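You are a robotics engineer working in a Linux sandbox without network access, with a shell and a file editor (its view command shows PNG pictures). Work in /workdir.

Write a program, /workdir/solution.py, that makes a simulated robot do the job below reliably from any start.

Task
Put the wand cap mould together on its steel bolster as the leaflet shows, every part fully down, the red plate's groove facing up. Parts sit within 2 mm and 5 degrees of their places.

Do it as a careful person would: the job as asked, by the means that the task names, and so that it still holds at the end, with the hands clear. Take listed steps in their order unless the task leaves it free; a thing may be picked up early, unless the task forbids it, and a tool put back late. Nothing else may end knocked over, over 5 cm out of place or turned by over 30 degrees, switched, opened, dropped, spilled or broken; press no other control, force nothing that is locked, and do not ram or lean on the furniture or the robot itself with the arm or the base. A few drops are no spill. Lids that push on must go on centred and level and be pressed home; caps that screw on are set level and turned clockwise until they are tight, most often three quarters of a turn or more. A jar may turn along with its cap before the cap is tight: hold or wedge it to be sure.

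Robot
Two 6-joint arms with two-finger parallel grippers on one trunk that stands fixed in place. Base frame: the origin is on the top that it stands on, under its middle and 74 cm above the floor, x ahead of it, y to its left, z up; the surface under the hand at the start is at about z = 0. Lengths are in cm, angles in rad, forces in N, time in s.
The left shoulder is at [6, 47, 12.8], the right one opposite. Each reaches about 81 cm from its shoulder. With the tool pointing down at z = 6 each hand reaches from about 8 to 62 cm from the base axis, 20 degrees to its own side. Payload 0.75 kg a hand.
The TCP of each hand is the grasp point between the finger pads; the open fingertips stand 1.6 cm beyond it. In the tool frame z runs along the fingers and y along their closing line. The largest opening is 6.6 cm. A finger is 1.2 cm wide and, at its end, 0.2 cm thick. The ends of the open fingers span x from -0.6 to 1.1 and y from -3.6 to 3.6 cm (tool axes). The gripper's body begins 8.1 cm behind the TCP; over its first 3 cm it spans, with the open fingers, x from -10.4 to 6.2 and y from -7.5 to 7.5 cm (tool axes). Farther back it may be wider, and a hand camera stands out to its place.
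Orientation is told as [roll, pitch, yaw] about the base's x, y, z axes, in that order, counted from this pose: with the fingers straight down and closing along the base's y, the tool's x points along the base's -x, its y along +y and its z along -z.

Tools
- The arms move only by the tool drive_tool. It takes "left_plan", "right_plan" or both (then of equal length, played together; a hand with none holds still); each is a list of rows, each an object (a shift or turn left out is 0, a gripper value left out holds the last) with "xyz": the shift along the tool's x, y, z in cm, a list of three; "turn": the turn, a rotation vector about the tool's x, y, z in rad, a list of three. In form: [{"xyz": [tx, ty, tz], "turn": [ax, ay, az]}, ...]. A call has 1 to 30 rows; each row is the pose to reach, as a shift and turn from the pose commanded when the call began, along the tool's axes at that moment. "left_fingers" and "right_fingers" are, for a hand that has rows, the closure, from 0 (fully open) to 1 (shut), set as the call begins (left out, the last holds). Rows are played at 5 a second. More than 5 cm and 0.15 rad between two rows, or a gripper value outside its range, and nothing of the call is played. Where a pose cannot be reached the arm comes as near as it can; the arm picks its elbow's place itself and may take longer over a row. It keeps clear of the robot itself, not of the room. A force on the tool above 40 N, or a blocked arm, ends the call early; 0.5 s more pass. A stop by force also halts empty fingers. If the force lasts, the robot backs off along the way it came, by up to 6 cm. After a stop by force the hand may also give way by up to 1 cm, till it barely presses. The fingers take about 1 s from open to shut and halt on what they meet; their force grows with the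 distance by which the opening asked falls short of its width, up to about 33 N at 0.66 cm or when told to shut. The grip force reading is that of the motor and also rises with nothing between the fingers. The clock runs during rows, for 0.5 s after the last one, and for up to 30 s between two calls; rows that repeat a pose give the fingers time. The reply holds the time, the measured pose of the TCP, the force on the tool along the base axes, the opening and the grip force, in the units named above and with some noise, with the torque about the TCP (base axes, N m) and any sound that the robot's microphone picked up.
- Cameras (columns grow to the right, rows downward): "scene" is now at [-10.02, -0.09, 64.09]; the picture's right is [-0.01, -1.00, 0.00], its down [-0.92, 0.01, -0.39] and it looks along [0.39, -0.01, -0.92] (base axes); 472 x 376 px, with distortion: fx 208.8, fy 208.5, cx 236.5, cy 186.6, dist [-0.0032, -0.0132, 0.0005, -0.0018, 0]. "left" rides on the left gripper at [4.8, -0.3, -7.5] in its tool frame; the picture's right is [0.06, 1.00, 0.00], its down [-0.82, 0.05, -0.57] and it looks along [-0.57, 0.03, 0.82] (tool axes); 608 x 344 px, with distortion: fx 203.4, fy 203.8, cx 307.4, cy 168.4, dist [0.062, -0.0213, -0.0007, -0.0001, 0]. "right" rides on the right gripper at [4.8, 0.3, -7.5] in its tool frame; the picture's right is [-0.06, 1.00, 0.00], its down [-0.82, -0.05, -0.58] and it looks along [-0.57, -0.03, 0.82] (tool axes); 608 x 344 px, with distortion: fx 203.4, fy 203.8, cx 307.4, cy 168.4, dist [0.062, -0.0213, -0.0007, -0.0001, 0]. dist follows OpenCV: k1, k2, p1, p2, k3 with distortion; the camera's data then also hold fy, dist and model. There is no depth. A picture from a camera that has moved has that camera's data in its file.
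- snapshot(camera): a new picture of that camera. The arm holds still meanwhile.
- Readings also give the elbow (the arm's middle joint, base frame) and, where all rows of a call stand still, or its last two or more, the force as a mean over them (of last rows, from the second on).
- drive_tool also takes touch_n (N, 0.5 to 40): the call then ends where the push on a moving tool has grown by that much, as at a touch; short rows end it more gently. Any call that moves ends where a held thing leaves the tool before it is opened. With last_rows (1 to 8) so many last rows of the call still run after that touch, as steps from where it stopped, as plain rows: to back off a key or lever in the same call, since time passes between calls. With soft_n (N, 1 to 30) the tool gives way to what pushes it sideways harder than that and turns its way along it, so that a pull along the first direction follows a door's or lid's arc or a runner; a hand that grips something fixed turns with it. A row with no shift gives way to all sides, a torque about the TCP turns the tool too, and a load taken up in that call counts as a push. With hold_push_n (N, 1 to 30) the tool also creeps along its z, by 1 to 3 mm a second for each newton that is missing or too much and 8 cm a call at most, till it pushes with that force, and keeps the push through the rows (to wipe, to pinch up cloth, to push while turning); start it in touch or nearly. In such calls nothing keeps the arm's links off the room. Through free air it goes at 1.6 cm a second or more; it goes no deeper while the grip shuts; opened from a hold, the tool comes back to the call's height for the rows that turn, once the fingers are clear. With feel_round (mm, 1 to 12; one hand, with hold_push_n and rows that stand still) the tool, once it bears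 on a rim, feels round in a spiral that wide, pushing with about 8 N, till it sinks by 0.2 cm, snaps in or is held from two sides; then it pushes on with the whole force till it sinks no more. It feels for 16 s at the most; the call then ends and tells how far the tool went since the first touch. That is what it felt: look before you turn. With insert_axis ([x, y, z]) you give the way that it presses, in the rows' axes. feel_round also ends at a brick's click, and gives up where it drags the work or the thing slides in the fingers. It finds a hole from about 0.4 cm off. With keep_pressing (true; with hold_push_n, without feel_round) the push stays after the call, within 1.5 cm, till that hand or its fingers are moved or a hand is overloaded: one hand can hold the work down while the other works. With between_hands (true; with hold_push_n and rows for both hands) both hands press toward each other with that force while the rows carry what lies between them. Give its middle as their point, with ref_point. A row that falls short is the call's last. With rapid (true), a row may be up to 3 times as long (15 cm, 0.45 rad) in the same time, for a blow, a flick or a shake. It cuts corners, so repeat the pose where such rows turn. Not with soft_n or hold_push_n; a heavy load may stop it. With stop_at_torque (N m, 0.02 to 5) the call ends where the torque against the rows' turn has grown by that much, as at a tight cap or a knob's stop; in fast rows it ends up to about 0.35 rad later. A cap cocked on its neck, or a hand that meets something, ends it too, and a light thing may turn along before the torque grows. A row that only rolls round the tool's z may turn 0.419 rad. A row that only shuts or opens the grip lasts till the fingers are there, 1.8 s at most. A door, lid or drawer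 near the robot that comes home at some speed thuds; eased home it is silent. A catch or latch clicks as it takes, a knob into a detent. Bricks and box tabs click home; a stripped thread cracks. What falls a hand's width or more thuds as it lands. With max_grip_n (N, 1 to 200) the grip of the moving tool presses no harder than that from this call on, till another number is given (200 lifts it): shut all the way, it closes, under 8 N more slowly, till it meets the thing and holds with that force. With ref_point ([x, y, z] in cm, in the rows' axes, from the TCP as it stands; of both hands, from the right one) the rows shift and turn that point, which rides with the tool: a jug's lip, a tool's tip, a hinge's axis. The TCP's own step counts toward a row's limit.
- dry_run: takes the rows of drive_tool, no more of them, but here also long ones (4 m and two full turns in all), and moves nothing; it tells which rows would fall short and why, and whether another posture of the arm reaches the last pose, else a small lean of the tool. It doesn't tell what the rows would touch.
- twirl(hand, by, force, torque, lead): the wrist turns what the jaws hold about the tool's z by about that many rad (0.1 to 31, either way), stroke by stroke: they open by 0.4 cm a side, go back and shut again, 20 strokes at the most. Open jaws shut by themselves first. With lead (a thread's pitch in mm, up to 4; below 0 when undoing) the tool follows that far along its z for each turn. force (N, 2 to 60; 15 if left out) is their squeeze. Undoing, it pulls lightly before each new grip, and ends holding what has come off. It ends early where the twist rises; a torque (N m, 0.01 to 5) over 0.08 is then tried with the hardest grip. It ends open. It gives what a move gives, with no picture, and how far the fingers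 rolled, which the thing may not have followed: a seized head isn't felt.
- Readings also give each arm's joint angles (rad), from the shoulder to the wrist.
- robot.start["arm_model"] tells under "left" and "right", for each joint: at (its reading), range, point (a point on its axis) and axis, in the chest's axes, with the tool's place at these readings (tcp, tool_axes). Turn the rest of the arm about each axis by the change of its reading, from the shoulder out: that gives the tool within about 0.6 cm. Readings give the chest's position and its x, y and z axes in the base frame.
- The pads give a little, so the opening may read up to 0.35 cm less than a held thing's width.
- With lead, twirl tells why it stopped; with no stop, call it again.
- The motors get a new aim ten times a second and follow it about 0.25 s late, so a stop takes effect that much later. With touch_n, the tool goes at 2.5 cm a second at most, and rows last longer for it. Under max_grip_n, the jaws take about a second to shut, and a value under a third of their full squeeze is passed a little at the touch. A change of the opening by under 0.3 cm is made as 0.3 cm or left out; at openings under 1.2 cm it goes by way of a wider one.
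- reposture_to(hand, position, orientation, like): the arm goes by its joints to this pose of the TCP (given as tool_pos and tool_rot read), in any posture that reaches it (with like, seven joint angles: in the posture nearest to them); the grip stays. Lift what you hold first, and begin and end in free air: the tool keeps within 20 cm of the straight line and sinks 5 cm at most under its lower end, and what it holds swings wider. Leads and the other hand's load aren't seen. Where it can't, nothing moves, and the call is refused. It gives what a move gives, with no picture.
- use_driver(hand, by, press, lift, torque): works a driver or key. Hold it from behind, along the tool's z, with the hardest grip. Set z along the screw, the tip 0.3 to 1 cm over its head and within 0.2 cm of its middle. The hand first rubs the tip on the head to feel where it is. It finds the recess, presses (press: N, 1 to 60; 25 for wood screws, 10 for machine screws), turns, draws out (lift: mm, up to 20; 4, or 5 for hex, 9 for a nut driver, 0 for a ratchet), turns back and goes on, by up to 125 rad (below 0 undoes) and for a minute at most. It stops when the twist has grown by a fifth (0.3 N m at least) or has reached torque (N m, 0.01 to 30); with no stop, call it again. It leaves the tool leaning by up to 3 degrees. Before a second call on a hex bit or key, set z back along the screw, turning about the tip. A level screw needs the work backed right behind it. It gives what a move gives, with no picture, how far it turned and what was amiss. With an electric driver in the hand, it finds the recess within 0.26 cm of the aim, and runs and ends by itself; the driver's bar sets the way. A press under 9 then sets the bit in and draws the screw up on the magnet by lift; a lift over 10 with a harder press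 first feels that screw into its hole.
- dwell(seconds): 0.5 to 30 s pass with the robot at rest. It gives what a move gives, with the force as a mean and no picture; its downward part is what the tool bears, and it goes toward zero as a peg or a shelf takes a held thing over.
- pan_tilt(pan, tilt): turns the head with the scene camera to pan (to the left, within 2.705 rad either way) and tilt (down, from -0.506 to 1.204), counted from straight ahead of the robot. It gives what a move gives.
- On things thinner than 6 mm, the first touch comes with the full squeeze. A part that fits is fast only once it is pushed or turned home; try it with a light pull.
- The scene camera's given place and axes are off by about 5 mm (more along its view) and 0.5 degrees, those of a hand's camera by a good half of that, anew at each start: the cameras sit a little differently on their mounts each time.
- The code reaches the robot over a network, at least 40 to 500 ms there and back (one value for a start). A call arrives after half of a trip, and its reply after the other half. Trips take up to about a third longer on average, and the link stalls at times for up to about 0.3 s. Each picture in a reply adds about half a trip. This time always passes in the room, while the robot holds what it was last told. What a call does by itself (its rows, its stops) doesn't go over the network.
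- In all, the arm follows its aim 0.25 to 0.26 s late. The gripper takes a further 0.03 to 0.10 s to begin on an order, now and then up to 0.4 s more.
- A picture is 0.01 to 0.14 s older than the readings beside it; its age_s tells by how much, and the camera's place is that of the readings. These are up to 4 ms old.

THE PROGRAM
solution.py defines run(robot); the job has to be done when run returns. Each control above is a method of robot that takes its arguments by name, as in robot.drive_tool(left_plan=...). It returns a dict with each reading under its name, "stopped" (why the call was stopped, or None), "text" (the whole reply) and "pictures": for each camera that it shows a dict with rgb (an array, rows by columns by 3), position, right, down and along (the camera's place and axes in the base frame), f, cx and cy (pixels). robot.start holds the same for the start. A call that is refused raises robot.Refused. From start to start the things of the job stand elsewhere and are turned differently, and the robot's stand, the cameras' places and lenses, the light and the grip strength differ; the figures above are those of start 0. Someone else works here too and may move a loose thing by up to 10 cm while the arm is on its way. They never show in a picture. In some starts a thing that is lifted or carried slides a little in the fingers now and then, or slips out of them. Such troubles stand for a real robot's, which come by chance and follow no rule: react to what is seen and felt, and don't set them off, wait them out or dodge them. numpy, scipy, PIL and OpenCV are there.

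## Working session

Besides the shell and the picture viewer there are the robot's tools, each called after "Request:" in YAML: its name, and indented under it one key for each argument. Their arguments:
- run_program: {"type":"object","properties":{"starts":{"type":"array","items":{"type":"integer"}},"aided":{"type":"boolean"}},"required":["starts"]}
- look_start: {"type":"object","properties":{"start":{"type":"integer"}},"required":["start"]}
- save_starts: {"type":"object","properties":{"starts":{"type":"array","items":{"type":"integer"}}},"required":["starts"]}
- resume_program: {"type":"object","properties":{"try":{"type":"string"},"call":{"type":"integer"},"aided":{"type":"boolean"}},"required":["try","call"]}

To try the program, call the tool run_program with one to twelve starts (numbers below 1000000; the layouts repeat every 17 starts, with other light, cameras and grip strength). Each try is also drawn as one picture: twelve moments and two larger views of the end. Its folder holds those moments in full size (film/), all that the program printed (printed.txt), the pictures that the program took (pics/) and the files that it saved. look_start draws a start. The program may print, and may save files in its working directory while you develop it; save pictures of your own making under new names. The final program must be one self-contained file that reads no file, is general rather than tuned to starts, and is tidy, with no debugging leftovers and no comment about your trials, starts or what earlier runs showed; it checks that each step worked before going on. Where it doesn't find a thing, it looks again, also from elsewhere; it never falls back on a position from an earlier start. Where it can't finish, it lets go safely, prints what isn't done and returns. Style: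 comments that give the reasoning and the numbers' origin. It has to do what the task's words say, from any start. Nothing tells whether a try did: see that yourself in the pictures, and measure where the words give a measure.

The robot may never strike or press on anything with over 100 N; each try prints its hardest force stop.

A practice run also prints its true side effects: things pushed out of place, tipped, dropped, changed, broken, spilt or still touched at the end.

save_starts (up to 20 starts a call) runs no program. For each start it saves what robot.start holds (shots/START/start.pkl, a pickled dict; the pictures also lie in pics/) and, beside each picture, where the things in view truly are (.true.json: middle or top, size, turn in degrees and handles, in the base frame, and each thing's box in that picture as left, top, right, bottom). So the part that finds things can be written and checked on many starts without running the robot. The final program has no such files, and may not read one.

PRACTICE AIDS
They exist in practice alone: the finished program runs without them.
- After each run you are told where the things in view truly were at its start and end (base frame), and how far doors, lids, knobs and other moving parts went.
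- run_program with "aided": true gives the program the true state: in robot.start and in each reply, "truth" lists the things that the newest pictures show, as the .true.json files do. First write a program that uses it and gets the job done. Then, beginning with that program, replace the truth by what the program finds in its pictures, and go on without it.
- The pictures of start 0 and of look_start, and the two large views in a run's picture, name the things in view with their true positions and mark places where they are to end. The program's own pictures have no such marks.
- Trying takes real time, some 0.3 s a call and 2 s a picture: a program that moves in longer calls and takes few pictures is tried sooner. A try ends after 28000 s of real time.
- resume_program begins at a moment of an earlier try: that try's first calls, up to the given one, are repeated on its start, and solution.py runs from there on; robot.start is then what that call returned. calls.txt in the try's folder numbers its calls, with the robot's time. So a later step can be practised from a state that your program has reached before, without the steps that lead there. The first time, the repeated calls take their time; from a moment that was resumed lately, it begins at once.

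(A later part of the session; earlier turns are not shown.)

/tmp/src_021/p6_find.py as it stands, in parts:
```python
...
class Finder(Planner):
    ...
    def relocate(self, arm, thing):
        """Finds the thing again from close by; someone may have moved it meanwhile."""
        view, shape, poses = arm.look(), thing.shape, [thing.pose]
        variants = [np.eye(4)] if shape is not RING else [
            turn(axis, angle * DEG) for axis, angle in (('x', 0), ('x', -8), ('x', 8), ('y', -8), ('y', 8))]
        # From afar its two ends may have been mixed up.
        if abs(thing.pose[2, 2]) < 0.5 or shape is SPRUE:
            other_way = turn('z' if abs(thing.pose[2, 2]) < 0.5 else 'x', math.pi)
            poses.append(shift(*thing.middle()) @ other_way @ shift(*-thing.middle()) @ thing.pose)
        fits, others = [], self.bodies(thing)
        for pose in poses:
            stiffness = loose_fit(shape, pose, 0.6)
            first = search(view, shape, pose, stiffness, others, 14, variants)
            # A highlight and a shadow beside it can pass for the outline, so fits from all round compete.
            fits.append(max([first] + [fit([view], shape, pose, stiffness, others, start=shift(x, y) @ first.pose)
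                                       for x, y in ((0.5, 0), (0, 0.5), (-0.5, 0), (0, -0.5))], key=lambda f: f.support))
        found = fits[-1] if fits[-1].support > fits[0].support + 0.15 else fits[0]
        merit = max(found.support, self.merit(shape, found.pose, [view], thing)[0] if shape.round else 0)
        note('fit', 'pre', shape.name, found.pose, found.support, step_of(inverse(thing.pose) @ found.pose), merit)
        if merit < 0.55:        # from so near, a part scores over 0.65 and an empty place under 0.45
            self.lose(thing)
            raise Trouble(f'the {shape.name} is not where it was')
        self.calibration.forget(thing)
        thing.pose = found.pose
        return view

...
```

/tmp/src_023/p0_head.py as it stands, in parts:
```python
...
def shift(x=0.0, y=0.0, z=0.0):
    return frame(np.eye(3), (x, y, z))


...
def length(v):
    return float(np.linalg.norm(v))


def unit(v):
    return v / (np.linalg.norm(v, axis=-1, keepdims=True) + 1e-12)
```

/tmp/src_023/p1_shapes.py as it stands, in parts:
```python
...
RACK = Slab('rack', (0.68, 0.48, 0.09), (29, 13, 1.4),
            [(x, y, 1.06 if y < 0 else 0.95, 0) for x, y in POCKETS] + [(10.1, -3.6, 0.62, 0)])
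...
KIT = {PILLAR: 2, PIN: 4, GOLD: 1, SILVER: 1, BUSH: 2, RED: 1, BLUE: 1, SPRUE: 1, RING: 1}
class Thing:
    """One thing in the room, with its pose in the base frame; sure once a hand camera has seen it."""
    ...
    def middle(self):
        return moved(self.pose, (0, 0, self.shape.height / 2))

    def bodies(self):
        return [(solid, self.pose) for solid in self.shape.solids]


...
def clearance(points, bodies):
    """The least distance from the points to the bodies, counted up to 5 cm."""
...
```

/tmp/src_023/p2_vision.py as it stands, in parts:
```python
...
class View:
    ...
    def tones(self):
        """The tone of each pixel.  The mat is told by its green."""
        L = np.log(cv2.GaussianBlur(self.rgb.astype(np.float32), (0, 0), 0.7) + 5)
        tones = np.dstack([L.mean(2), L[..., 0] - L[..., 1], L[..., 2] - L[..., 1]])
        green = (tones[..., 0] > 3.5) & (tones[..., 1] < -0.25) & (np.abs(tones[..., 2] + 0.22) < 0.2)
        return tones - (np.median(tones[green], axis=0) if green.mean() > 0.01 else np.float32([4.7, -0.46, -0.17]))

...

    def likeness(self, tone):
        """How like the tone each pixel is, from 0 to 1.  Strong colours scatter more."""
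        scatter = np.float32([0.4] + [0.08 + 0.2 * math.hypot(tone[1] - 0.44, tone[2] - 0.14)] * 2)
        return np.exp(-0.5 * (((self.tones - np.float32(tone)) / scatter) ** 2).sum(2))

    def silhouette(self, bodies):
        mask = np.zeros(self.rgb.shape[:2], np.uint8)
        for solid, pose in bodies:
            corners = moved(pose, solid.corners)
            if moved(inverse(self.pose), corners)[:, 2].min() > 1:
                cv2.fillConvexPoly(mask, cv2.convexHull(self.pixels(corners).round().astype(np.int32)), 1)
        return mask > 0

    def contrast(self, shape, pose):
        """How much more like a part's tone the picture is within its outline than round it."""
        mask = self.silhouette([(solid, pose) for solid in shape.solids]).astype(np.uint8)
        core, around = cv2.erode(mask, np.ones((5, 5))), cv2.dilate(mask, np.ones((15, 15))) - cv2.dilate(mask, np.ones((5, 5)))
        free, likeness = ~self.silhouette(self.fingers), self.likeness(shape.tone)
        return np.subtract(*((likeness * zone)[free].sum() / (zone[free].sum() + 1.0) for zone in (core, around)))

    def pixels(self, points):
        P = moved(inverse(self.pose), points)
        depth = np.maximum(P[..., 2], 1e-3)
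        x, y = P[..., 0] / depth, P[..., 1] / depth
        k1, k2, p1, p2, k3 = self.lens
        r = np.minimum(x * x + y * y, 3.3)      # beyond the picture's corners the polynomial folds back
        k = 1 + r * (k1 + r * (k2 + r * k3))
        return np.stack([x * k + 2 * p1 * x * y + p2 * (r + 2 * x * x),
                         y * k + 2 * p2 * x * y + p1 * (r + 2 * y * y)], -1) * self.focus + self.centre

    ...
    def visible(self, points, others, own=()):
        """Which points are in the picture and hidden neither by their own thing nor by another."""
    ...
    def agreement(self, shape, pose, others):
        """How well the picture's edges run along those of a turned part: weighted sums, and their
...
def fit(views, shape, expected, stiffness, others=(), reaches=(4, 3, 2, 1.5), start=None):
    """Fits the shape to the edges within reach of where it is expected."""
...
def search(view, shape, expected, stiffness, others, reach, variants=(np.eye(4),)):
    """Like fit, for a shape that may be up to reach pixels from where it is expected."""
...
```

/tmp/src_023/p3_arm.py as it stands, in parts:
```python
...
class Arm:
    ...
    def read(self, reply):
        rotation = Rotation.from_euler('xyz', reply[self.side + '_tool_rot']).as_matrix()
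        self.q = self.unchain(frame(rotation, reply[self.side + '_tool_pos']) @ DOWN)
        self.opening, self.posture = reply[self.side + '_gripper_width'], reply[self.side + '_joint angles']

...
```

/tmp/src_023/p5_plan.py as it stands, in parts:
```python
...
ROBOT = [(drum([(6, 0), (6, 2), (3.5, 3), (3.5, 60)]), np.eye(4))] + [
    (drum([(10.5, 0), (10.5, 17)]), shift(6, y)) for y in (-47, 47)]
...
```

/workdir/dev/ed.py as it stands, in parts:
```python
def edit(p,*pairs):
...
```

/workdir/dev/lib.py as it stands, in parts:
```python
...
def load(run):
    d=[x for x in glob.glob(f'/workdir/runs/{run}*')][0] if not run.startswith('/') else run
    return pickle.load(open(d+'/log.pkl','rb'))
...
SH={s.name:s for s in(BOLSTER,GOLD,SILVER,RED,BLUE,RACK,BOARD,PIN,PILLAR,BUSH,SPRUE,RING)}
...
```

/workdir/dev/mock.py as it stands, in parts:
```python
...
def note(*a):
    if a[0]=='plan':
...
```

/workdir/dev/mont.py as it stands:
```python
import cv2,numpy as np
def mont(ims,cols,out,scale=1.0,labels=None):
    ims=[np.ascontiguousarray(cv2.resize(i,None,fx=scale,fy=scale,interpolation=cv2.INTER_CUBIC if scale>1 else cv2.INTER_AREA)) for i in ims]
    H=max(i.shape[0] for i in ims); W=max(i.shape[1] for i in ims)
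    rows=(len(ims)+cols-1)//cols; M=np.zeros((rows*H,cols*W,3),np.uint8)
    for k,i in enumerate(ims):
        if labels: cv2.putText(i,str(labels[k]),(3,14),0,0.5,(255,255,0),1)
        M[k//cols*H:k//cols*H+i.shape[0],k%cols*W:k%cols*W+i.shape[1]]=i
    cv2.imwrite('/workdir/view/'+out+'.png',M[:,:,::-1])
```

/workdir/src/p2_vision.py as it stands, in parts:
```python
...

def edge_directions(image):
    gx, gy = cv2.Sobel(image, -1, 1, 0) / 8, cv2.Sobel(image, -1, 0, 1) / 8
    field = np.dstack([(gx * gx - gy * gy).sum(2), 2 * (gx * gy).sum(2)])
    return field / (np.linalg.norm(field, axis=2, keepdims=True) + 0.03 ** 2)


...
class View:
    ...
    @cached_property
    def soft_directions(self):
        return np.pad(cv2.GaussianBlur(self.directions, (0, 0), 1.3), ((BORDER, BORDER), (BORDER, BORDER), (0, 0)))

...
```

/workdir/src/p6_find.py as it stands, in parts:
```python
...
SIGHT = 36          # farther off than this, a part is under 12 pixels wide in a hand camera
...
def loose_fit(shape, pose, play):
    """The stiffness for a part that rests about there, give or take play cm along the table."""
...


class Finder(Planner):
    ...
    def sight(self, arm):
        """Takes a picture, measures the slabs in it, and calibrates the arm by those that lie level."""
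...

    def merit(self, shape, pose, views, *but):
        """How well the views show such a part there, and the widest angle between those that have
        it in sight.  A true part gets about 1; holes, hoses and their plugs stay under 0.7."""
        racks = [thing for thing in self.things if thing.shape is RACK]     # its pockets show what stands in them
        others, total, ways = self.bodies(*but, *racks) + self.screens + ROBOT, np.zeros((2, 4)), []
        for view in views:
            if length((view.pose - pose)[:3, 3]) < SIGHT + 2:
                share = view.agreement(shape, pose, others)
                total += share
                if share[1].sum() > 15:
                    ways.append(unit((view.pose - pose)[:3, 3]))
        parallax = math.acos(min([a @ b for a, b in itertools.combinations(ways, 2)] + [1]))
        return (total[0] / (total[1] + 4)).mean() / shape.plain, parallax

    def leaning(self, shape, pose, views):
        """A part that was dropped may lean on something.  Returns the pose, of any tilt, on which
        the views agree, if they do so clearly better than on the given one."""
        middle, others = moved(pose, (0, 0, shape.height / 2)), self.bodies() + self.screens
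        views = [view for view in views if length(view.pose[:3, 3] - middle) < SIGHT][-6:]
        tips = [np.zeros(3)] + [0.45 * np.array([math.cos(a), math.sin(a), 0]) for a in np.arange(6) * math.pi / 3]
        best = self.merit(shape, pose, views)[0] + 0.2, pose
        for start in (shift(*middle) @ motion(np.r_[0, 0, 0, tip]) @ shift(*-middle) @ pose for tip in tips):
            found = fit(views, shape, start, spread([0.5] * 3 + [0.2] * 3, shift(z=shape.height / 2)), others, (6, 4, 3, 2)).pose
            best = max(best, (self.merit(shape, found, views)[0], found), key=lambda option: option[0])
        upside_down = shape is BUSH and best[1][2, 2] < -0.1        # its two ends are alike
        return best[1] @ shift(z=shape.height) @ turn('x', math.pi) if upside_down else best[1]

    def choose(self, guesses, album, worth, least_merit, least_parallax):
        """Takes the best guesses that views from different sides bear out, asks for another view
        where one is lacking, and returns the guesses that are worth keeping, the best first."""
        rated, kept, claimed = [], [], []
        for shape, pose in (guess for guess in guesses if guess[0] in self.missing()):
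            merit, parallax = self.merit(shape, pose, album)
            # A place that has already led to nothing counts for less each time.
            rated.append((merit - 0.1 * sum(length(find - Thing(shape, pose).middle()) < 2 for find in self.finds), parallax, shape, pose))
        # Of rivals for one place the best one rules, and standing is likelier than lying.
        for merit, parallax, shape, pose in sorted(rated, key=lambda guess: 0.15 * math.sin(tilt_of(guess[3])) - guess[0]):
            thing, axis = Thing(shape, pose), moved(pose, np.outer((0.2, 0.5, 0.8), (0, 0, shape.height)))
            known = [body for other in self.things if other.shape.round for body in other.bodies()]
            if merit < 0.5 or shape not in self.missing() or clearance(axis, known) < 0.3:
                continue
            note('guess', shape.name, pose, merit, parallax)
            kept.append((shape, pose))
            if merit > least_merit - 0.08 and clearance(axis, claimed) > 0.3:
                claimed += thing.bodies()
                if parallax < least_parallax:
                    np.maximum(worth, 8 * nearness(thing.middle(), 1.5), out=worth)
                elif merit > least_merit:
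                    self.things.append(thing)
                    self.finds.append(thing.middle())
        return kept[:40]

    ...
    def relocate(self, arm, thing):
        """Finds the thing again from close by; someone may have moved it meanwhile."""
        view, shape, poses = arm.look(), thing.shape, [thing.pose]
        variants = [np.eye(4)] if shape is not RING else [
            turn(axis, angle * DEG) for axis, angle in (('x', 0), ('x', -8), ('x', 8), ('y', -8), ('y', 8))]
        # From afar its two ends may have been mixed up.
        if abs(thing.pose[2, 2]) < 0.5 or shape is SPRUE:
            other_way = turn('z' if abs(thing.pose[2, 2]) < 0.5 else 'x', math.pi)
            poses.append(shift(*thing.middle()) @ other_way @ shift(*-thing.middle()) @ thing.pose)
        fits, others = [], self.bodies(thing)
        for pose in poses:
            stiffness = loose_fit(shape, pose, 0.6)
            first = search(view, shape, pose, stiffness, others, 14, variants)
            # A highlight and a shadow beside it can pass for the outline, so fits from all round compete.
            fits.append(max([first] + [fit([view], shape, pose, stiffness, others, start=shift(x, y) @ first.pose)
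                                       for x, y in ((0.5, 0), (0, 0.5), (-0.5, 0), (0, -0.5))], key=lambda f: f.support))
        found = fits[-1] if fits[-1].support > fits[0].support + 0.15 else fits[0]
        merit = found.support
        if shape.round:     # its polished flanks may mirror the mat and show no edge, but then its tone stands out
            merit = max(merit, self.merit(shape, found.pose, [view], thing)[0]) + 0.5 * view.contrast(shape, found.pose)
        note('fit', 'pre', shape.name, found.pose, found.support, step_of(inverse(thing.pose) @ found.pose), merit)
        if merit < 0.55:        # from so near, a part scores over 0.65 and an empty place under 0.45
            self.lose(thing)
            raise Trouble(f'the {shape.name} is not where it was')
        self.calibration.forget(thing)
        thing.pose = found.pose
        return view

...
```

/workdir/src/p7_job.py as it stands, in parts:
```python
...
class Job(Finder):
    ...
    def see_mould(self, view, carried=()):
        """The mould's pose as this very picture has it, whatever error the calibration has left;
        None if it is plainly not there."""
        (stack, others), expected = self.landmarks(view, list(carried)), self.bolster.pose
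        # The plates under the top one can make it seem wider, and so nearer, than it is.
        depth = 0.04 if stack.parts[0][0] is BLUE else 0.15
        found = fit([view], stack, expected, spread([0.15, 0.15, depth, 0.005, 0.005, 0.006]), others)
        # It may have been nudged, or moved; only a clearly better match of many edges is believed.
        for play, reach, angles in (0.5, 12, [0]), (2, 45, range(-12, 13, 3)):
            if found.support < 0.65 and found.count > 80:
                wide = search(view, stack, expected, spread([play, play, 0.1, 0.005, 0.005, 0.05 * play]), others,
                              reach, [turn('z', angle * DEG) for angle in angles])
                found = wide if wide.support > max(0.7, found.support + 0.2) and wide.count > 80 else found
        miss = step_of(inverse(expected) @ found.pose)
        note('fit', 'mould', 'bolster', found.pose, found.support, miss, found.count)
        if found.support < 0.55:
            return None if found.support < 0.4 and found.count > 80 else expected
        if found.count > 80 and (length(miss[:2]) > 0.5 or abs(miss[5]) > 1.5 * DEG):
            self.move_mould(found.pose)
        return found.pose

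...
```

```bash
cd /workdir && cat > dev/an75.py <<'EOF'
exec(open('/workdir/dev/lib.py').read())
G=[g for g in pickle.load(open('/tmp/G2.pkl','rb')) if g['clear']>0]
best={}
for g in G:
    R=g['rows']; g['cs']=(R[:,:1]-R[:,1:]).mean(0) if len(R) else np.zeros(4)
    g['M']=g['m']+0.5*(g['cs'][2]-0.1)
    k=(g['run'],g['ep'],g['shape'],g['cls'],tuple(np.round(g['tc'])) if g['cls'] in('lying','stand','plug') else tuple(np.round(Thing(SH[g['shape']],g['P']).middle()/3)))
    if k not in best or g['M']>best[k]['M']: best[k]=g
B=sorted(best.values(),key=lambda g:-g['M'])
for g in B:
    if g['cls'] in('false','plug') and max(g['M'],g['m'])>0.6 or g['cls'] in('lying','stand') and min(g['m'],g['M'])<0.86:
        print(g['run'],g['first'],g['view'],g['shape'],g['cls'],g['near'],'d %.1f'%g['d'],np.round(Thing(SH[g['shape']],g['P']).middle(),1),'tilt %.0f M %.2f m %.2f nv %d clear %.1f'%(g['tilt'],g['M'],g['m'],g['nv'],g['clear']),g['cs'].round(2))
print([ (g['run'],g['shape'],round(g['clear'],2)) for g in pickle.load(open('/tmp/G2.pkl','rb')) if g['true'] and g['clear']<0.5])
EOF
OMP_NUM_THREADS=1 python dev/an75.py
```

```text
023_start74 False 784 sprue bush lying sprue bush d 0.1 [32.9  0.7  9.2] tilt 90 M 0.94 m 0.85 nv 9 clear 1.1 [0.27 0.27 0.27 0.27]
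019_start49 True 63 guide pillar false silver cavity plate d 5.3 [42.7  5.4  3.3] tilt 92 M 0.92 m 0.72 nv 7 clear 0.6 [ 0.66  0.66  0.5  -0.01]
021_start53 False 741 guide bush stand guide bush d 0.7 [ 36.9 -24.8   1.7] tilt 0 M 0.87 m 0.77 nv 6 clear 5.0 [0.26 0.3  0.3  0.16]
021_start58 False 362 core pin lying core pin d 0.2 [ 25.  -17.9   1. ] tilt 94 M 0.87 m 0.70 nv 13 clear 5.0 [0.55 0.63 0.45 0.18]
021_start53 False 637 guide bush stand guide bush d 0.7 [ 36.8 -24.9   1.7] tilt 0 M 0.85 m 0.74 nv 9 clear 5.0 [0.3  0.31 0.31 0.31]
023_start75 False 396 core pin lying core pin d 0.3 [ 18.4 -25.3   1. ] tilt 94 M 0.83 m 0.56 nv 14 clear 5.0 [0.65 0.65 0.65 0.65]
021_start58 False 483 core pin lying core pin d 0.4 [ 24.2 -18.    0.9] tilt 95 M 0.79 m 0.63 nv 9 clear 5.0 [0.38 0.42 0.42 0.27]
021_start53 False 513 guide bush stand guide bush d 0.5 [ 36.8 -24.8   1.7] tilt 0 M 0.77 m 0.67 nv 11 clear 5.0 [0.28 0.3  0.29 0.29]
019_start49 True 66 locating ring false silver cavity plate d 7.5 [41.6  2.9  3. ] tilt 1 M 0.76 m 0.51 nv 7 clear 0.3 [0.53 0.62 0.61 0.34]
019_start49 True 66 core pin false silver cavity plate d 6.8 [39.7  3.9  3.3] tilt 95 M 0.74 m 0.53 nv 7 clear 0.8 [ 0.71  0.71  0.51 -0.04]
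023_start68 True 84 core pin stand core pin d 0.1 [ 42.9 -14.6   2.2] tilt 0 M 0.72 m 0.88 nv 10 clear 5.0 [ 0.11 -0.04 -0.22 -0.3 ]
019_start49 True 63 guide pillar false silver cavity plate d 6.4 [39.4  4.4  3.3] tilt 92 M 0.68 m 0.70 nv 9 clear 0.6 [ 0.51  0.38  0.05 -0.15]
023_start69 True 92 guide bush false plate board d 7.4 [41.4 32.4  1.6] tilt 90 M 0.67 m 0.64 nv 7 clear 0.5 [0.21 0.21 0.16 0.06]
019_start49 True 90 guide pillar false blue top plate d 8.8 [39.9 20.4  2.2] tilt 92 M 0.66 m 0.85 nv 4 clear 0.1 [ 0.01  0.1  -0.27 -0.32]
023_start75 True 88 guide bush false plate board d 7.1 [41.9 27.   1.7] tilt 90 M 0.66 m 0.69 nv 9 clear 0.8 [ 0.22  0.16  0.05 -0.02]
019_start42 True 93 guide bush false plate board d 7.1 [41.5 33.   1.7] tilt 90 M 0.66 m 0.64 nv 8 clear 0.5 [0.23 0.23 0.14 0.05]
023_start80 True 76 guide pillar plug black hose plug d 3.4 [ 48.2 -46.8   0.7] tilt 92 M 0.65 m 0.53 nv 5 clear 5.0 [0.26 0.34 0.34 0.22]
019_start45 True 66 guide pillar false core pin d 3.2 [ 44.2 -34.2   3.5] tilt 0 M 0.65 m 0.50 nv 6 clear 5.0 [0.31 0.39 0.39 0.09]
019_start48 True 96 guide bush false plate board d 7.9 [41.  32.1  1.6] tilt 90 M 0.64 m 0.62 nv 3 clear 0.7 [0.22 0.19 0.13 0.05]
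023_start74 True 79 locating ring false locating ring d 3.5 [ 48.1 -28.9   0.6] tilt 2 M 0.63 m 0.65 nv 5 clear 5.0 [-0.04  0.07  0.07 -0.65]
019_start49 True 90 guide pillar false silver cavity plate d 10.4 [42.9 20.5  1.4] tilt 92 M 0.63 m 0.61 nv 4 clear 0.4 [ 0.07  0.15  0.14 -0.3 ]
023_start74 True 73 guide pillar plug black hose plug d 2.2 [ 46.5 -44.2   0.7] tilt 92 M 0.62 m 0.59 nv 7 clear 5.0 [0.16 0.16 0.16 0.16]
019_start45 True 86 guide bush false plate board d 8.0 [43.  21.4  1.7] tilt 90 M 0.62 m 0.58 nv 5 clear 1.4 [ 0.22  0.27  0.18 -0.08]
023_start79 True 80 core pin false silver cavity plate d 6.7 [28.9  6.2  5.1] tilt 95 M 0.61 m 0.40 nv 4 clear 0.8 [ 0.6   0.74  0.51 -0.06]
019_start48 True 99 guide bush false silver cavity plate d 8.8 [41.  23.2  1.7] tilt 90 M 0.60 m 0.60 nv 3 clear 1.4 [0.19 0.18 0.11 0.01]
019_start43 True 59 locating ring false core pin d 5.6 [ 52.2 -27.3   0.6] tilt 3 M 0.59 m 0.62 nv 9 clear 5.0 [0.02 0.03 0.03 0.03]
023_start70 True 70 guide pillar false core pin d 12.3 [ 52.2 -18.    0.7] tilt 92 M 0.57 m 0.61 nv 12 clear 5.0 [ 0.43  0.21  0.03 -0.  ]
023_start72 True 72 guide pillar false silver cavity plate d 5.2 [ 16.  -13.3   5.9] tilt 0 M 0.57 m 0.72 nv 10 clear 1.4 [-0.03 -0.18 -0.21 -0.28]
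021_start58 False 499 core pin lying core pin d 0.3 [ 24.7 -17.5   0.9] tilt 95 M 0.56 m 0.55 nv 8 clear 5.0 [ 0.41  0.52  0.12 -0.02]
019_start48 True 73 core pin false guide pillar d 3.2 [ 37.5 -12.1   2.1] tilt 94 M 0.56 m 0.63 nv 9 clear 5.0 [ 0.22 -0.01 -0.04 -0.13]
019_start49 True 87 guide bush false gold stripper plate d 3.9 [31.4 36.2  3.8] tilt 0 M 0.56 m 0.67 nv 3 clear 0.4 [-0.06 -0.07 -0.11 -0.19]
019_start49 True 87 guide bush false gold stripper plate d 2.0 [33.7 36.1  3.8] tilt 0 M 0.56 m 0.68 nv 3 clear 0.4 [-0.08 -0.08 -0.14 -0.26]
023_start70 True 70 locating ring false core pin d 6.6 [ 48.7 -27.1   0.6] tilt 3 M 0.56 m 0.60 nv 16 clear 5.0 [-0.04  0.    0.   -0.08]
019_start36 True 70 locating ring false core pin d 6.7 [ 48.4 -26.8   0.6] tilt 3 M 0.55 m 0.60 nv 14 clear 5.0 [-0.04  0.    0.   -0.09]
021_start53 False 754 guide bush false plate board d 6.7 [38.9 31.6  1.6] tilt 90 M 0.55 m 0.62 nv 7 clear 1.4 [ 0.13 -0.02 -0.04 -0.06]
019_start48 True 96 guide bush false gold stripper plate d 2.1 [34.5 36.1  3.7] tilt 0 M 0.54 m 0.67 nv 3 clear 0.4 [-0.11 -0.12 -0.17 -0.3 ]
023_start72 True 69 locating ring false core pin d 8.6 [ 30.1 -11.1   0.6] tilt 2 M 0.52 m 0.61 nv 7 clear 5.0 [ 0.28  0.   -0.07 -0.11]
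020_start40 False 736 locating ring false locating ring d 3.7 [ 48.2 -28.5   1.3] tilt 18 M 0.51 m 0.63 nv 8 clear 5.0 [-0.09  0.02 -0.14 -0.66]
019_start49 True 87 guide bush false gold stripper plate d 2.0 [36.  36.2  3.8] tilt 0 M 0.48 m 0.62 nv 3 clear 0.4 [-0.12 -0.12 -0.16 -0.31]
020_start40 False 736 locating ring false locating ring d 3.8 [ 48.1 -28.4   1.7] tilt 29 M 0.48 m 0.61 nv 8 clear 5.0 [-0.09  0.02 -0.15 -0.66]
019_start48 True 96 guide bush false gold stripper plate d 3.9 [36.7 36.2  3.7] tilt 0 M 0.47 m 0.61 nv 2 clear 0.4 [-0.08 -0.1  -0.17 -0.32]
023_start72 True 72 core pin false silver cavity plate d 3.7 [ 16.3 -11.    4.7] tilt 0 M 0.45 m 0.60 nv 10 clear 0.9 [-0.06 -0.16 -0.21 -0.26]
019_start49 True 90 core pin false silver cavity plate d 3.9 [40.7 11.6  5.6] tilt 0 M 0.43 m 0.73 nv 3 clear 0.9 [-0.33 -0.48 -0.49 -0.51]
019_start49 True 90 core pin false silver cavity plate d 2.4 [40.9 11.4  4.1] tilt 95 M 0.41 m 0.70 nv 3 clear 0.8 [-0.27 -0.46 -0.47 -0.49]
021_start58 False 449 core pin false silver cavity plate d 7.9 [27.7 17.7  1.7] tilt 95 M 0.40 m 0.66 nv 10 clear 0.0 [-0.01 -0.08 -0.41 -0.55]
019_start49 True 90 core pin false silver cavity plate d 3.5 [40.9  9.6  5.4] tilt 0 M 0.38 m 0.67 nv 3 clear 0.9 [-0.33 -0.46 -0.48 -0.49]
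[]
```

```bash
cd /workdir && cat > /tmp/e1.py <<'EOF'
exec(open('/workdir/dev/ed.py').read())
edit('/workdir/src/p2_vision.py',
('''    def likeness(self, tone):
        """How like the tone each pixel is, from 0 to 1.  Strong colours scatter more."""
        scatter = np.float32([0.4] + [0.08 + 0.2 * math.hypot(tone[1] - 0.44, tone[2] - 0.14)] * 2)
        return np.exp(-0.5 * (((self.tones - np.float32(tone)) / scatter) ** 2).sum(2))
''','''    def likeness(self, tone, where=...):
        """How like the tone each pixel is, from 0 to 1.  Strong colours scatter more."""
        scatter = np.float32([0.4] + [0.08 + 0.2 * math.hypot(tone[1] - 0.44, tone[2] - 0.14)] * 2)
        return np.exp(-0.5 * (((self.tones[where] - np.float32(tone)) / scatter) ** 2).sum(-1))
'''),
(('    def contrast(self, shape, pose):','    def pixels(self, points):'),'''    def contrast(self, shape, pose):
        """How much more like a part's tone the picture is within its outline than on any side of it."""
        mask, free = self.silhouette([(solid, pose) for solid in shape.solids]).astype(np.uint8), ~self.silhouette(self.fingers)
        zones = cv2.erode(mask, np.ones((5, 5))), cv2.dilate(mask, np.ones((15, 15))) - cv2.dilate(mask, np.ones((5, 5)))
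        core, around = (self.likeness(shape.tone, (zone > 0) & free) for zone in zones)
        return core.mean() - np.percentile(around, 90) if min(len(core), len(around)) > 4 else 0.0

'''))
edit('/workdir/src/p6_find.py',
(('    def merit(self, shape','    def leaning('),'''    def merit(self, shape, pose, views, *but):
        """How well the views show such a part there, and the widest angle between those that have
        it in sight.  A true part gets about 1; holes, hoses and their plugs stay under 0.75.  Polished
        flanks may mirror the mat and show no edge, but then the part's tone stands out."""
        racks = [thing for thing in self.things if thing.shape is RACK]     # its pockets show what stands in them
        others, total, ways, contrasts = self.bodies(*but, *racks) + self.screens + ROBOT, np.zeros((2, 4)), [], []
        for view in views:
            if length((view.pose - pose)[:3, 3]) < SIGHT + 2:
                share = view.agreement(shape, pose, others)
                total += share
                if share[1].sum() > 15:
                    ways.append(unit((view.pose - pose)[:3, 3]))
                    contrasts.append(view.contrast(shape, pose))
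        parallax = math.acos(min([a @ b for a, b in itertools.combinations(ways, 2)] + [1]))
        return (total[0] / (total[1] + 4)).mean() / shape.plain + 0.5 * max(0, np.mean(contrasts or 0)), parallax

'''),
('''            known = [body for other in self.things if other.shape.round for body in other.bodies()]
''','''            known = [body for other in self.things if other.shape in KIT for body in other.bodies()]
'''),
('clearance(axis, known) < 0.3:','clearance(axis, known) < 0.2:'),
)
EOF
cat dev/ed.py; cp -r src /tmp/src_023b; python /tmp/e1.py; sed -n '/def contrast/,/def pixels/p' src/p2_vision.py; grep -l "'pre'" dev/an*.py
```

```text
def edit(p,*pairs):
    s=open(p).read()
    for a,b in pairs:
        if isinstance(a,tuple):
            i=s.index(a[0]); j=s.index(a[1],i) if a[1] else len(s); s=s[:i]+b+s[j:]
        else:
            assert s.count(a)==1,(p,a,s.count(a)); s=s.replace(a,b)
    open(p,'w').write(s)
    def contrast(self, shape, pose):
        """How much more like a part's tone the picture is within its outline than on any side of it."""
        mask, free = self.silhouette([(solid, pose) for solid in shape.solids]).astype(np.uint8), ~self.silhouette(self.fingers)
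        zones = cv2.erode(mask, np.ones((5, 5))), cv2.dilate(mask, np.ones((15, 15))) - cv2.dilate(mask, np.ones((5, 5)))
        core, around = (self.likeness(shape.tone, (zone > 0) & free) for zone in zones)
        return core.mean() - np.percentile(around, 90) if min(len(core), len(around)) > 4 else 0.0

    def pixels(self, points):
dev/an25.py
dev/an26.py
dev/an29.py
dev/an31.py
dev/an35.py
dev/an40.py
dev/an42.py
dev/an43.py
dev/an44.py
dev/an51.py
dev/an63.py
dev/an68.py
dev/an69.py
```

```bash
cd /workdir && cat dev/an69.py; echo -----; cat dev/an68.py | head -40
```

```text
exec(open('/workdir/dev/lib.py').read())
D=[o for o in pickle.load(open('/tmp/sr.pkl','rb')) if o['kind']=='pre' and o['name']==RING.name and (o['run'],o['i']) in(('023_start74',878),('023_start74',881),('023_start74',889),('018_start34',806),('021_start51',787),('023_start72',768))]
rng=np.random.default_rng(0); ims=[]; lab=[]
for o in D:
    v=o['view']; mid=shift(z=RING.height/2); c=Thing(RING,o['pose']).middle(); F=[]
    for _ in range(150):
        P=shift(*c+rng.normal(0,0.35,3))@motion(np.r_[0,0,0,rng.normal(0,0.2,2),0])@inverse(mid)
        F.append(fit([v],RING,P,spread([1,1,1,.3,.3,.05],mid),(),(6,4,3,2,1.5)))
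    f=max(F,key=lambda f:f.support)
    print(o['run'],o['i'],'true',o['truth']['centre'],o['truth']['tilt'],'old',c.round(2),'%.0f/%.0f %.2f'%(tilt_of(o['pose'])/DEG,math.atan2(o['pose'][1,2],o['pose'][0,2])/DEG,o['support']),'best',Thing(RING,f.pose).middle().round(2),'%.0f/%.0f %.2f'%(tilt_of(f.pose)/DEG,math.atan2(f.pose[1,2],f.pose[0,2])/DEG,f.support),'cam',v.pose[:3,3].round(1))
    im=canvas(v,4)
    for P,col in((o['pose'],(255,0,0)),(f.pose,(255,255,0))): dots(im,v,moved(P,v.edges(RING,P,[])[:,:3]),col,4,1)
    ims.append(crop(im,v.pixels(c)*4,520)); lab.append(o['run']+str(o['i']))
mont(ims,3,'a',1,lab)
-----
exec(open('/workdir/dev/lib.py').read())
D=[o for o in pickle.load(open('/tmp/sr.pkl','rb')) if o['kind']=='pre' and o['name']==RING.name and o['truth'] and o['pose'][2,3]<5]
E={}
for o in D:
    v=o['view']; pose=o['pose']@inverse(motion(o['step'])); true=o['truth']['tilt']
    if true==0 and tilt_of(o['pose'])<2.5*DEG and o['support']>0.7 and hash(o['i'])%3: continue
    mid=shift(z=RING.height/2)
    def tip(a,b): return mid@motion(np.r_[0,0,0,a*DEG,b*DEG,0])@inverse(mid)
    st=loose_fit(RING,pose,0.6)
    def polish(first,pose=pose,st=st): return max([first]+[fit([v],RING,pose,st,(),start=shift(x,y)@first.pose) for x,y in((0.5,0),(0,0.5),(-0.5,0),(0,-0.5))],key=lambda f:f.support)
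    wide=polish(search(v,RING,pose,st,(),14,[tip(a,b) for a in range(-24,25,8) for b in range(-24,25,8) if math.hypot(a,b)<26]))
    T=[(0,0)]+[(12*math.cos(a),12*math.sin(a)) for a in np.arange(6)*math.pi/3]
    lev=shift(*Thing(RING,pose).middle())@inverse(mid)
    ms=[]
    for P in [pose]+[lev@tip(a,b) for a,b in T]:
        s=loose_fit(RING,P,0.6); ms.append(search(v,RING,P,s,(),14))
    m=max(ms,key=lambda f:f.support*f.count); m2=max(ms,key=lambda f:f.support)
    m3=max([m2,Fit(o['pose'],o['support']+0.05)],key=lambda f:f.support)
    R={'old':(o['pose'],o['support']),'wide':(wide.pose,wide.support),'hits':(m.pose,m.support),'sup':(m2.pose,m2.support),'both':(m3.pose,m3.support)}
    for k,(P,s) in R.items(): E.setdefault(k,[]).append((tilt_of(P)/DEG-true,s))
    if max(abs(tilt_of(P)/DEG-true) for P,s in R.values())>4.5 or max(s for P,s in R.values())>o['support']+0.1: print(o['run'],o['i'],'true',true,' '.join('%s %.0f/%.0f(%.2f)'%(k,tilt_of(P)/DEG,math.atan2(P[1,2],P[0,2])/DEG,s) for k,(P,s) in R.items()))
for k,v in E.items(): v=np.array(v); print(k,len(v),'mean %.2f'%np.abs(v[:,0]).mean(),(np.abs(v[:,0])>4).sum(),(np.abs(v[:,0])>7).sum(),'support %.3f'%v[:,1].mean())
```

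```bash
cd /workdir && cat > dev/an76.py <<'EOF'
exec(open('/workdir/dev/lib.py').read())
D=[o for o in pickle.load(open('/tmp/sr.pkl','rb')) if o['kind']=='pre' and SH[o['name']].round]
print(len(D),D[0].keys())
def old(v,shape,pose):
    mask=v.silhouette([(s,pose) for s in shape.solids]).astype(np.uint8)
    core,around=cv2.erode(mask,np.ones((5,5))),cv2.dilate(mask,np.ones((15,15)))-cv2.dilate(mask,np.ones((5,5)))
    free,L=~v.silhouette(v.fingers),v.likeness(shape.tone)
    return np.subtract(*((L*z)[free].sum()/(z[free].sum()+1.) for z in(core,around)))
def measures(v,sh,P,sup):
    s=v.agreement(sh,P,[]); m=(s[0]/(s[1]+4)).mean()/sh.plain; c=v.contrast(sh,P) if s[1].sum()>15 else 0
    return max(sup,m)+0.5*old(v,sh,P),max(sup,m)+0.5*max(0,c),max(sup,m+0.5*max(0,c)),sup,m,c
T=[];E=[];rng=np.random.default_rng(0)
for k,o in enumerate(D):
    v,sh=o['view'],SH[o['name']]; t=o['truth']; there=bool(t) and length(Thing(sh,o['pose']).middle()-t['centre'])<1.6
    r=measures(v,sh,o['pose'],o['support']); (T if there else E).append((r,o['run'],o['i'],o['name'],'real'))
    if k%4==0 and o['pose'][2,3]<2:
        a=rng.uniform(0,6.28); P=shift(4.5*math.cos(a),4.5*math.sin(a))@o['pose']
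        if v.visible(Thing(sh,P).middle()[None],[])[0]:
            st=loose_fit(sh,P,0.6); f=search(v,sh,P,st,[],14); f=max([f]+[fit([v],sh,P,st,[],start=shift(x,y)@f.pose) for x,y in((.5,0),(0,.5),(-.5,0),(0,-.5))],key=lambda f:f.support)
            E.append((measures(v,sh,f.pose,f.support),o['run'],o['i'],o['name'],'made'))
    for key in('log','directions','soft_directions','tones'): v.__dict__.pop(key,None)
for j in range(3):
    print(j,'true low',np.sort([t[0][j] for t in T])[:10].round(2),'empty pct',np.percentile([e[0][j] for e in E if e[4]=='made'],[50,70,80,90,95]).round(2))
for t in sorted(T,key=lambda t:t[0][2])[:12]: print(np.round(t[0],2),t[1:])
print('not there')
for t in E:
    if t[4]=='real': print(np.round(t[0],2),t[1:])
EOF
time OMP_NUM_THREADS=1 python dev/an76.py
```

```text
331 dict_keys(['run', 'i', 'kind', 'name', 'view', 'pose', 'support', 'step', 'prev', 'truth', 'k', 'lean'])
0 true low [0.63 0.75 0.77 0.77 0.79 0.79 0.8  0.8  0.81 0.83] empty pct [0.17 0.2  0.22 0.28 0.39]
1 true low [0.63 0.71 0.71 0.71 0.72 0.73 0.75 0.75 0.75 0.77] empty pct [0.19 0.22 0.24 0.31 0.35]
2 true low [0.63 0.66 0.67 0.71 0.71 0.72 0.75 0.75 0.75 0.77] empty pct [0.19 0.22 0.24 0.31 0.35]
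[ 0.63  0.63  0.63  0.55  0.63 -0.11] ('022_start64', 726, 'locating ring', 'real')
[0.77 0.71 0.66 0.66 0.61 0.1 ] ('022_start64', 730, 'locating ring', 'real')
[0.8  0.71 0.67 0.67 0.6  0.07] ('019_start49', 707, 'locating ring', 'real')
[0.8  0.73 0.71 0.71 0.67 0.05] ('018_start44', 707, 'locating ring', 'real')
[0.77 0.71 0.71 0.64 0.66 0.11] ('018_start44', 699, 'locating ring', 'real')
[0.81 0.72 0.72 0.66 0.67 0.11] ('019_start49', 699, 'locating ring', 'real')
[ 0.79  0.75  0.75  0.64  0.75 -0.22] ('019_start47', 963, 'locating ring', 'real')
[ 0.79  0.75  0.75  0.69  0.75 -0.08] ('021_start61', 722, 'locating ring', 'real')
[ 0.75  0.75  0.75  0.71  0.75 -0.17] ('019_start47', 955, 'locating ring', 'real')
[ 0.83  0.77  0.77  0.71  0.77 -0.  ] ('021_start61', 715, 'locating ring', 'real')
[0.88 0.8  0.8  0.69 0.73 0.13] ('022_start66', 1360, 'locating ring', 'real')
[0.91 0.8  0.8  0.63 0.7  0.19] ('021_start56', 756, 'locating ring', 'real')
not there
[ 0.32  0.27  0.27  0.17  0.27 -0.04] ('018_start44', 679, 'locating ring', 'real')
[ 1.2   1.02  1.02  0.88  1.02 -0.  ] ('018_start46', 829, 'locating ring', 'real')
[ 0.96  0.8   0.8   0.74  0.8  -0.13] ('018_start46', 837, 'locating ring', 'real')
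[ 0.09  0.11  0.11  0.11 -0.01 -0.45] ('021_start60', 652, 'locating ring', 'real')
[ 0.1   0.1   0.1   0.1   0.03 -0.  ] ('022_start58', 764, 'sprue bush', 'real')
[1.24 1.17 1.17 0.83 1.   0.36] ('022_start63', 813, 'locating ring', 'real')
[1.16 1.15 1.15 0.54 0.93 0.44] ('022_start63', 822, 'locating ring', 'real')
[ 1.18  1.02  1.02  0.88  1.02 -0.03] ('023_start80', 783, 'locating ring', 'real')
[ 1.    0.85  0.85  0.69  0.85 -0.13] ('023_start80', 791, 'locating ring', 'real')
real	0m28.395s
user	0m26.639s
sys	0m1.401s
```

```bash
cd /workdir && cat > /tmp/e2.py <<'EOF'
exec(open('/workdir/dev/ed.py').read())
edit('/workdir/src/p6_find.py',
(('        merit = found.support\n',"        note('fit', 'pre'"),'''        merit = max(found.support, self.merit(shape, found.pose, [view], thing)[0] if shape.round else 0)
'''),
('''        if merit < 0.55:        # from so near, a part scores over 0.65 and an empty place under 0.45''','''        if merit < 0.55:        # from so near, a part scores over 0.6 and an empty place under 0.45'''))
EOF
python /tmp/e2.py && python dev/build.py dev && time OMP_NUM_THREADS=1 python dev/mock.py 12 3 2>&1 | tail -15
```

```text
2090 lines
The mould is assembled.
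12 ok t=1374 calls=592 pics=136 cpu=57 guipi:r12 guipi:r12 corpi:r12 corpi:r12 corpi:r12 corpi:r-45 corpi:r12 golpl:l12 silpl:l18 guibu:r12 guibu:r12 redpl:l12 blupl:l12 sprbu:r12 locri:r-8 
    122 149 226 [59] 141 90 207 [60] 105 112 159 [110] 96 89 132 [111] 87 71 110 [110] 89 95 117 [110] 95 98 [82] 97 [64] 149 49 [146] 66 [121] 185 212 388 278 [21] 187 144 274 296 [22] 161 48 [90] 69 [64] 130 45 [146] 81 [101] 88 106 109 [65] 63 67 126 [90] 78 [88] 178 145 169 176 178 145 178 145 169 176
The mould is assembled.
3 ok t=1384 calls=580 pics=133 cpu=49 guipi:r27 guipi:r12 corpi:r20 corpi:r12 corpi:r12 corpi:r4 golpl:l12 silpl:l12 guibu:r35 guibu:r12 redpl:l12 blupl:l12 sprbu:r12 locri:r-16 
    151 129 213 [60] 135 154 211 [60] 124 126 141 [108] 98 90 139 [110] 93 71 108 [112] 61 76 113 [111] 96 152 [129] 97 [62] 150 48 [139] 71 [170] 140 152 392 275 [21] 166 194 227 297 [22] 157 48 [88] 88 [104] 132 47 [120] 83 [102] 76 88 116 [65] 71 46 131 [91] 85 [88] 85 162 167 141 178 162 167 166 167 166
real	1m47.722s
user	1m47.532s
sys	0m0.118s
```

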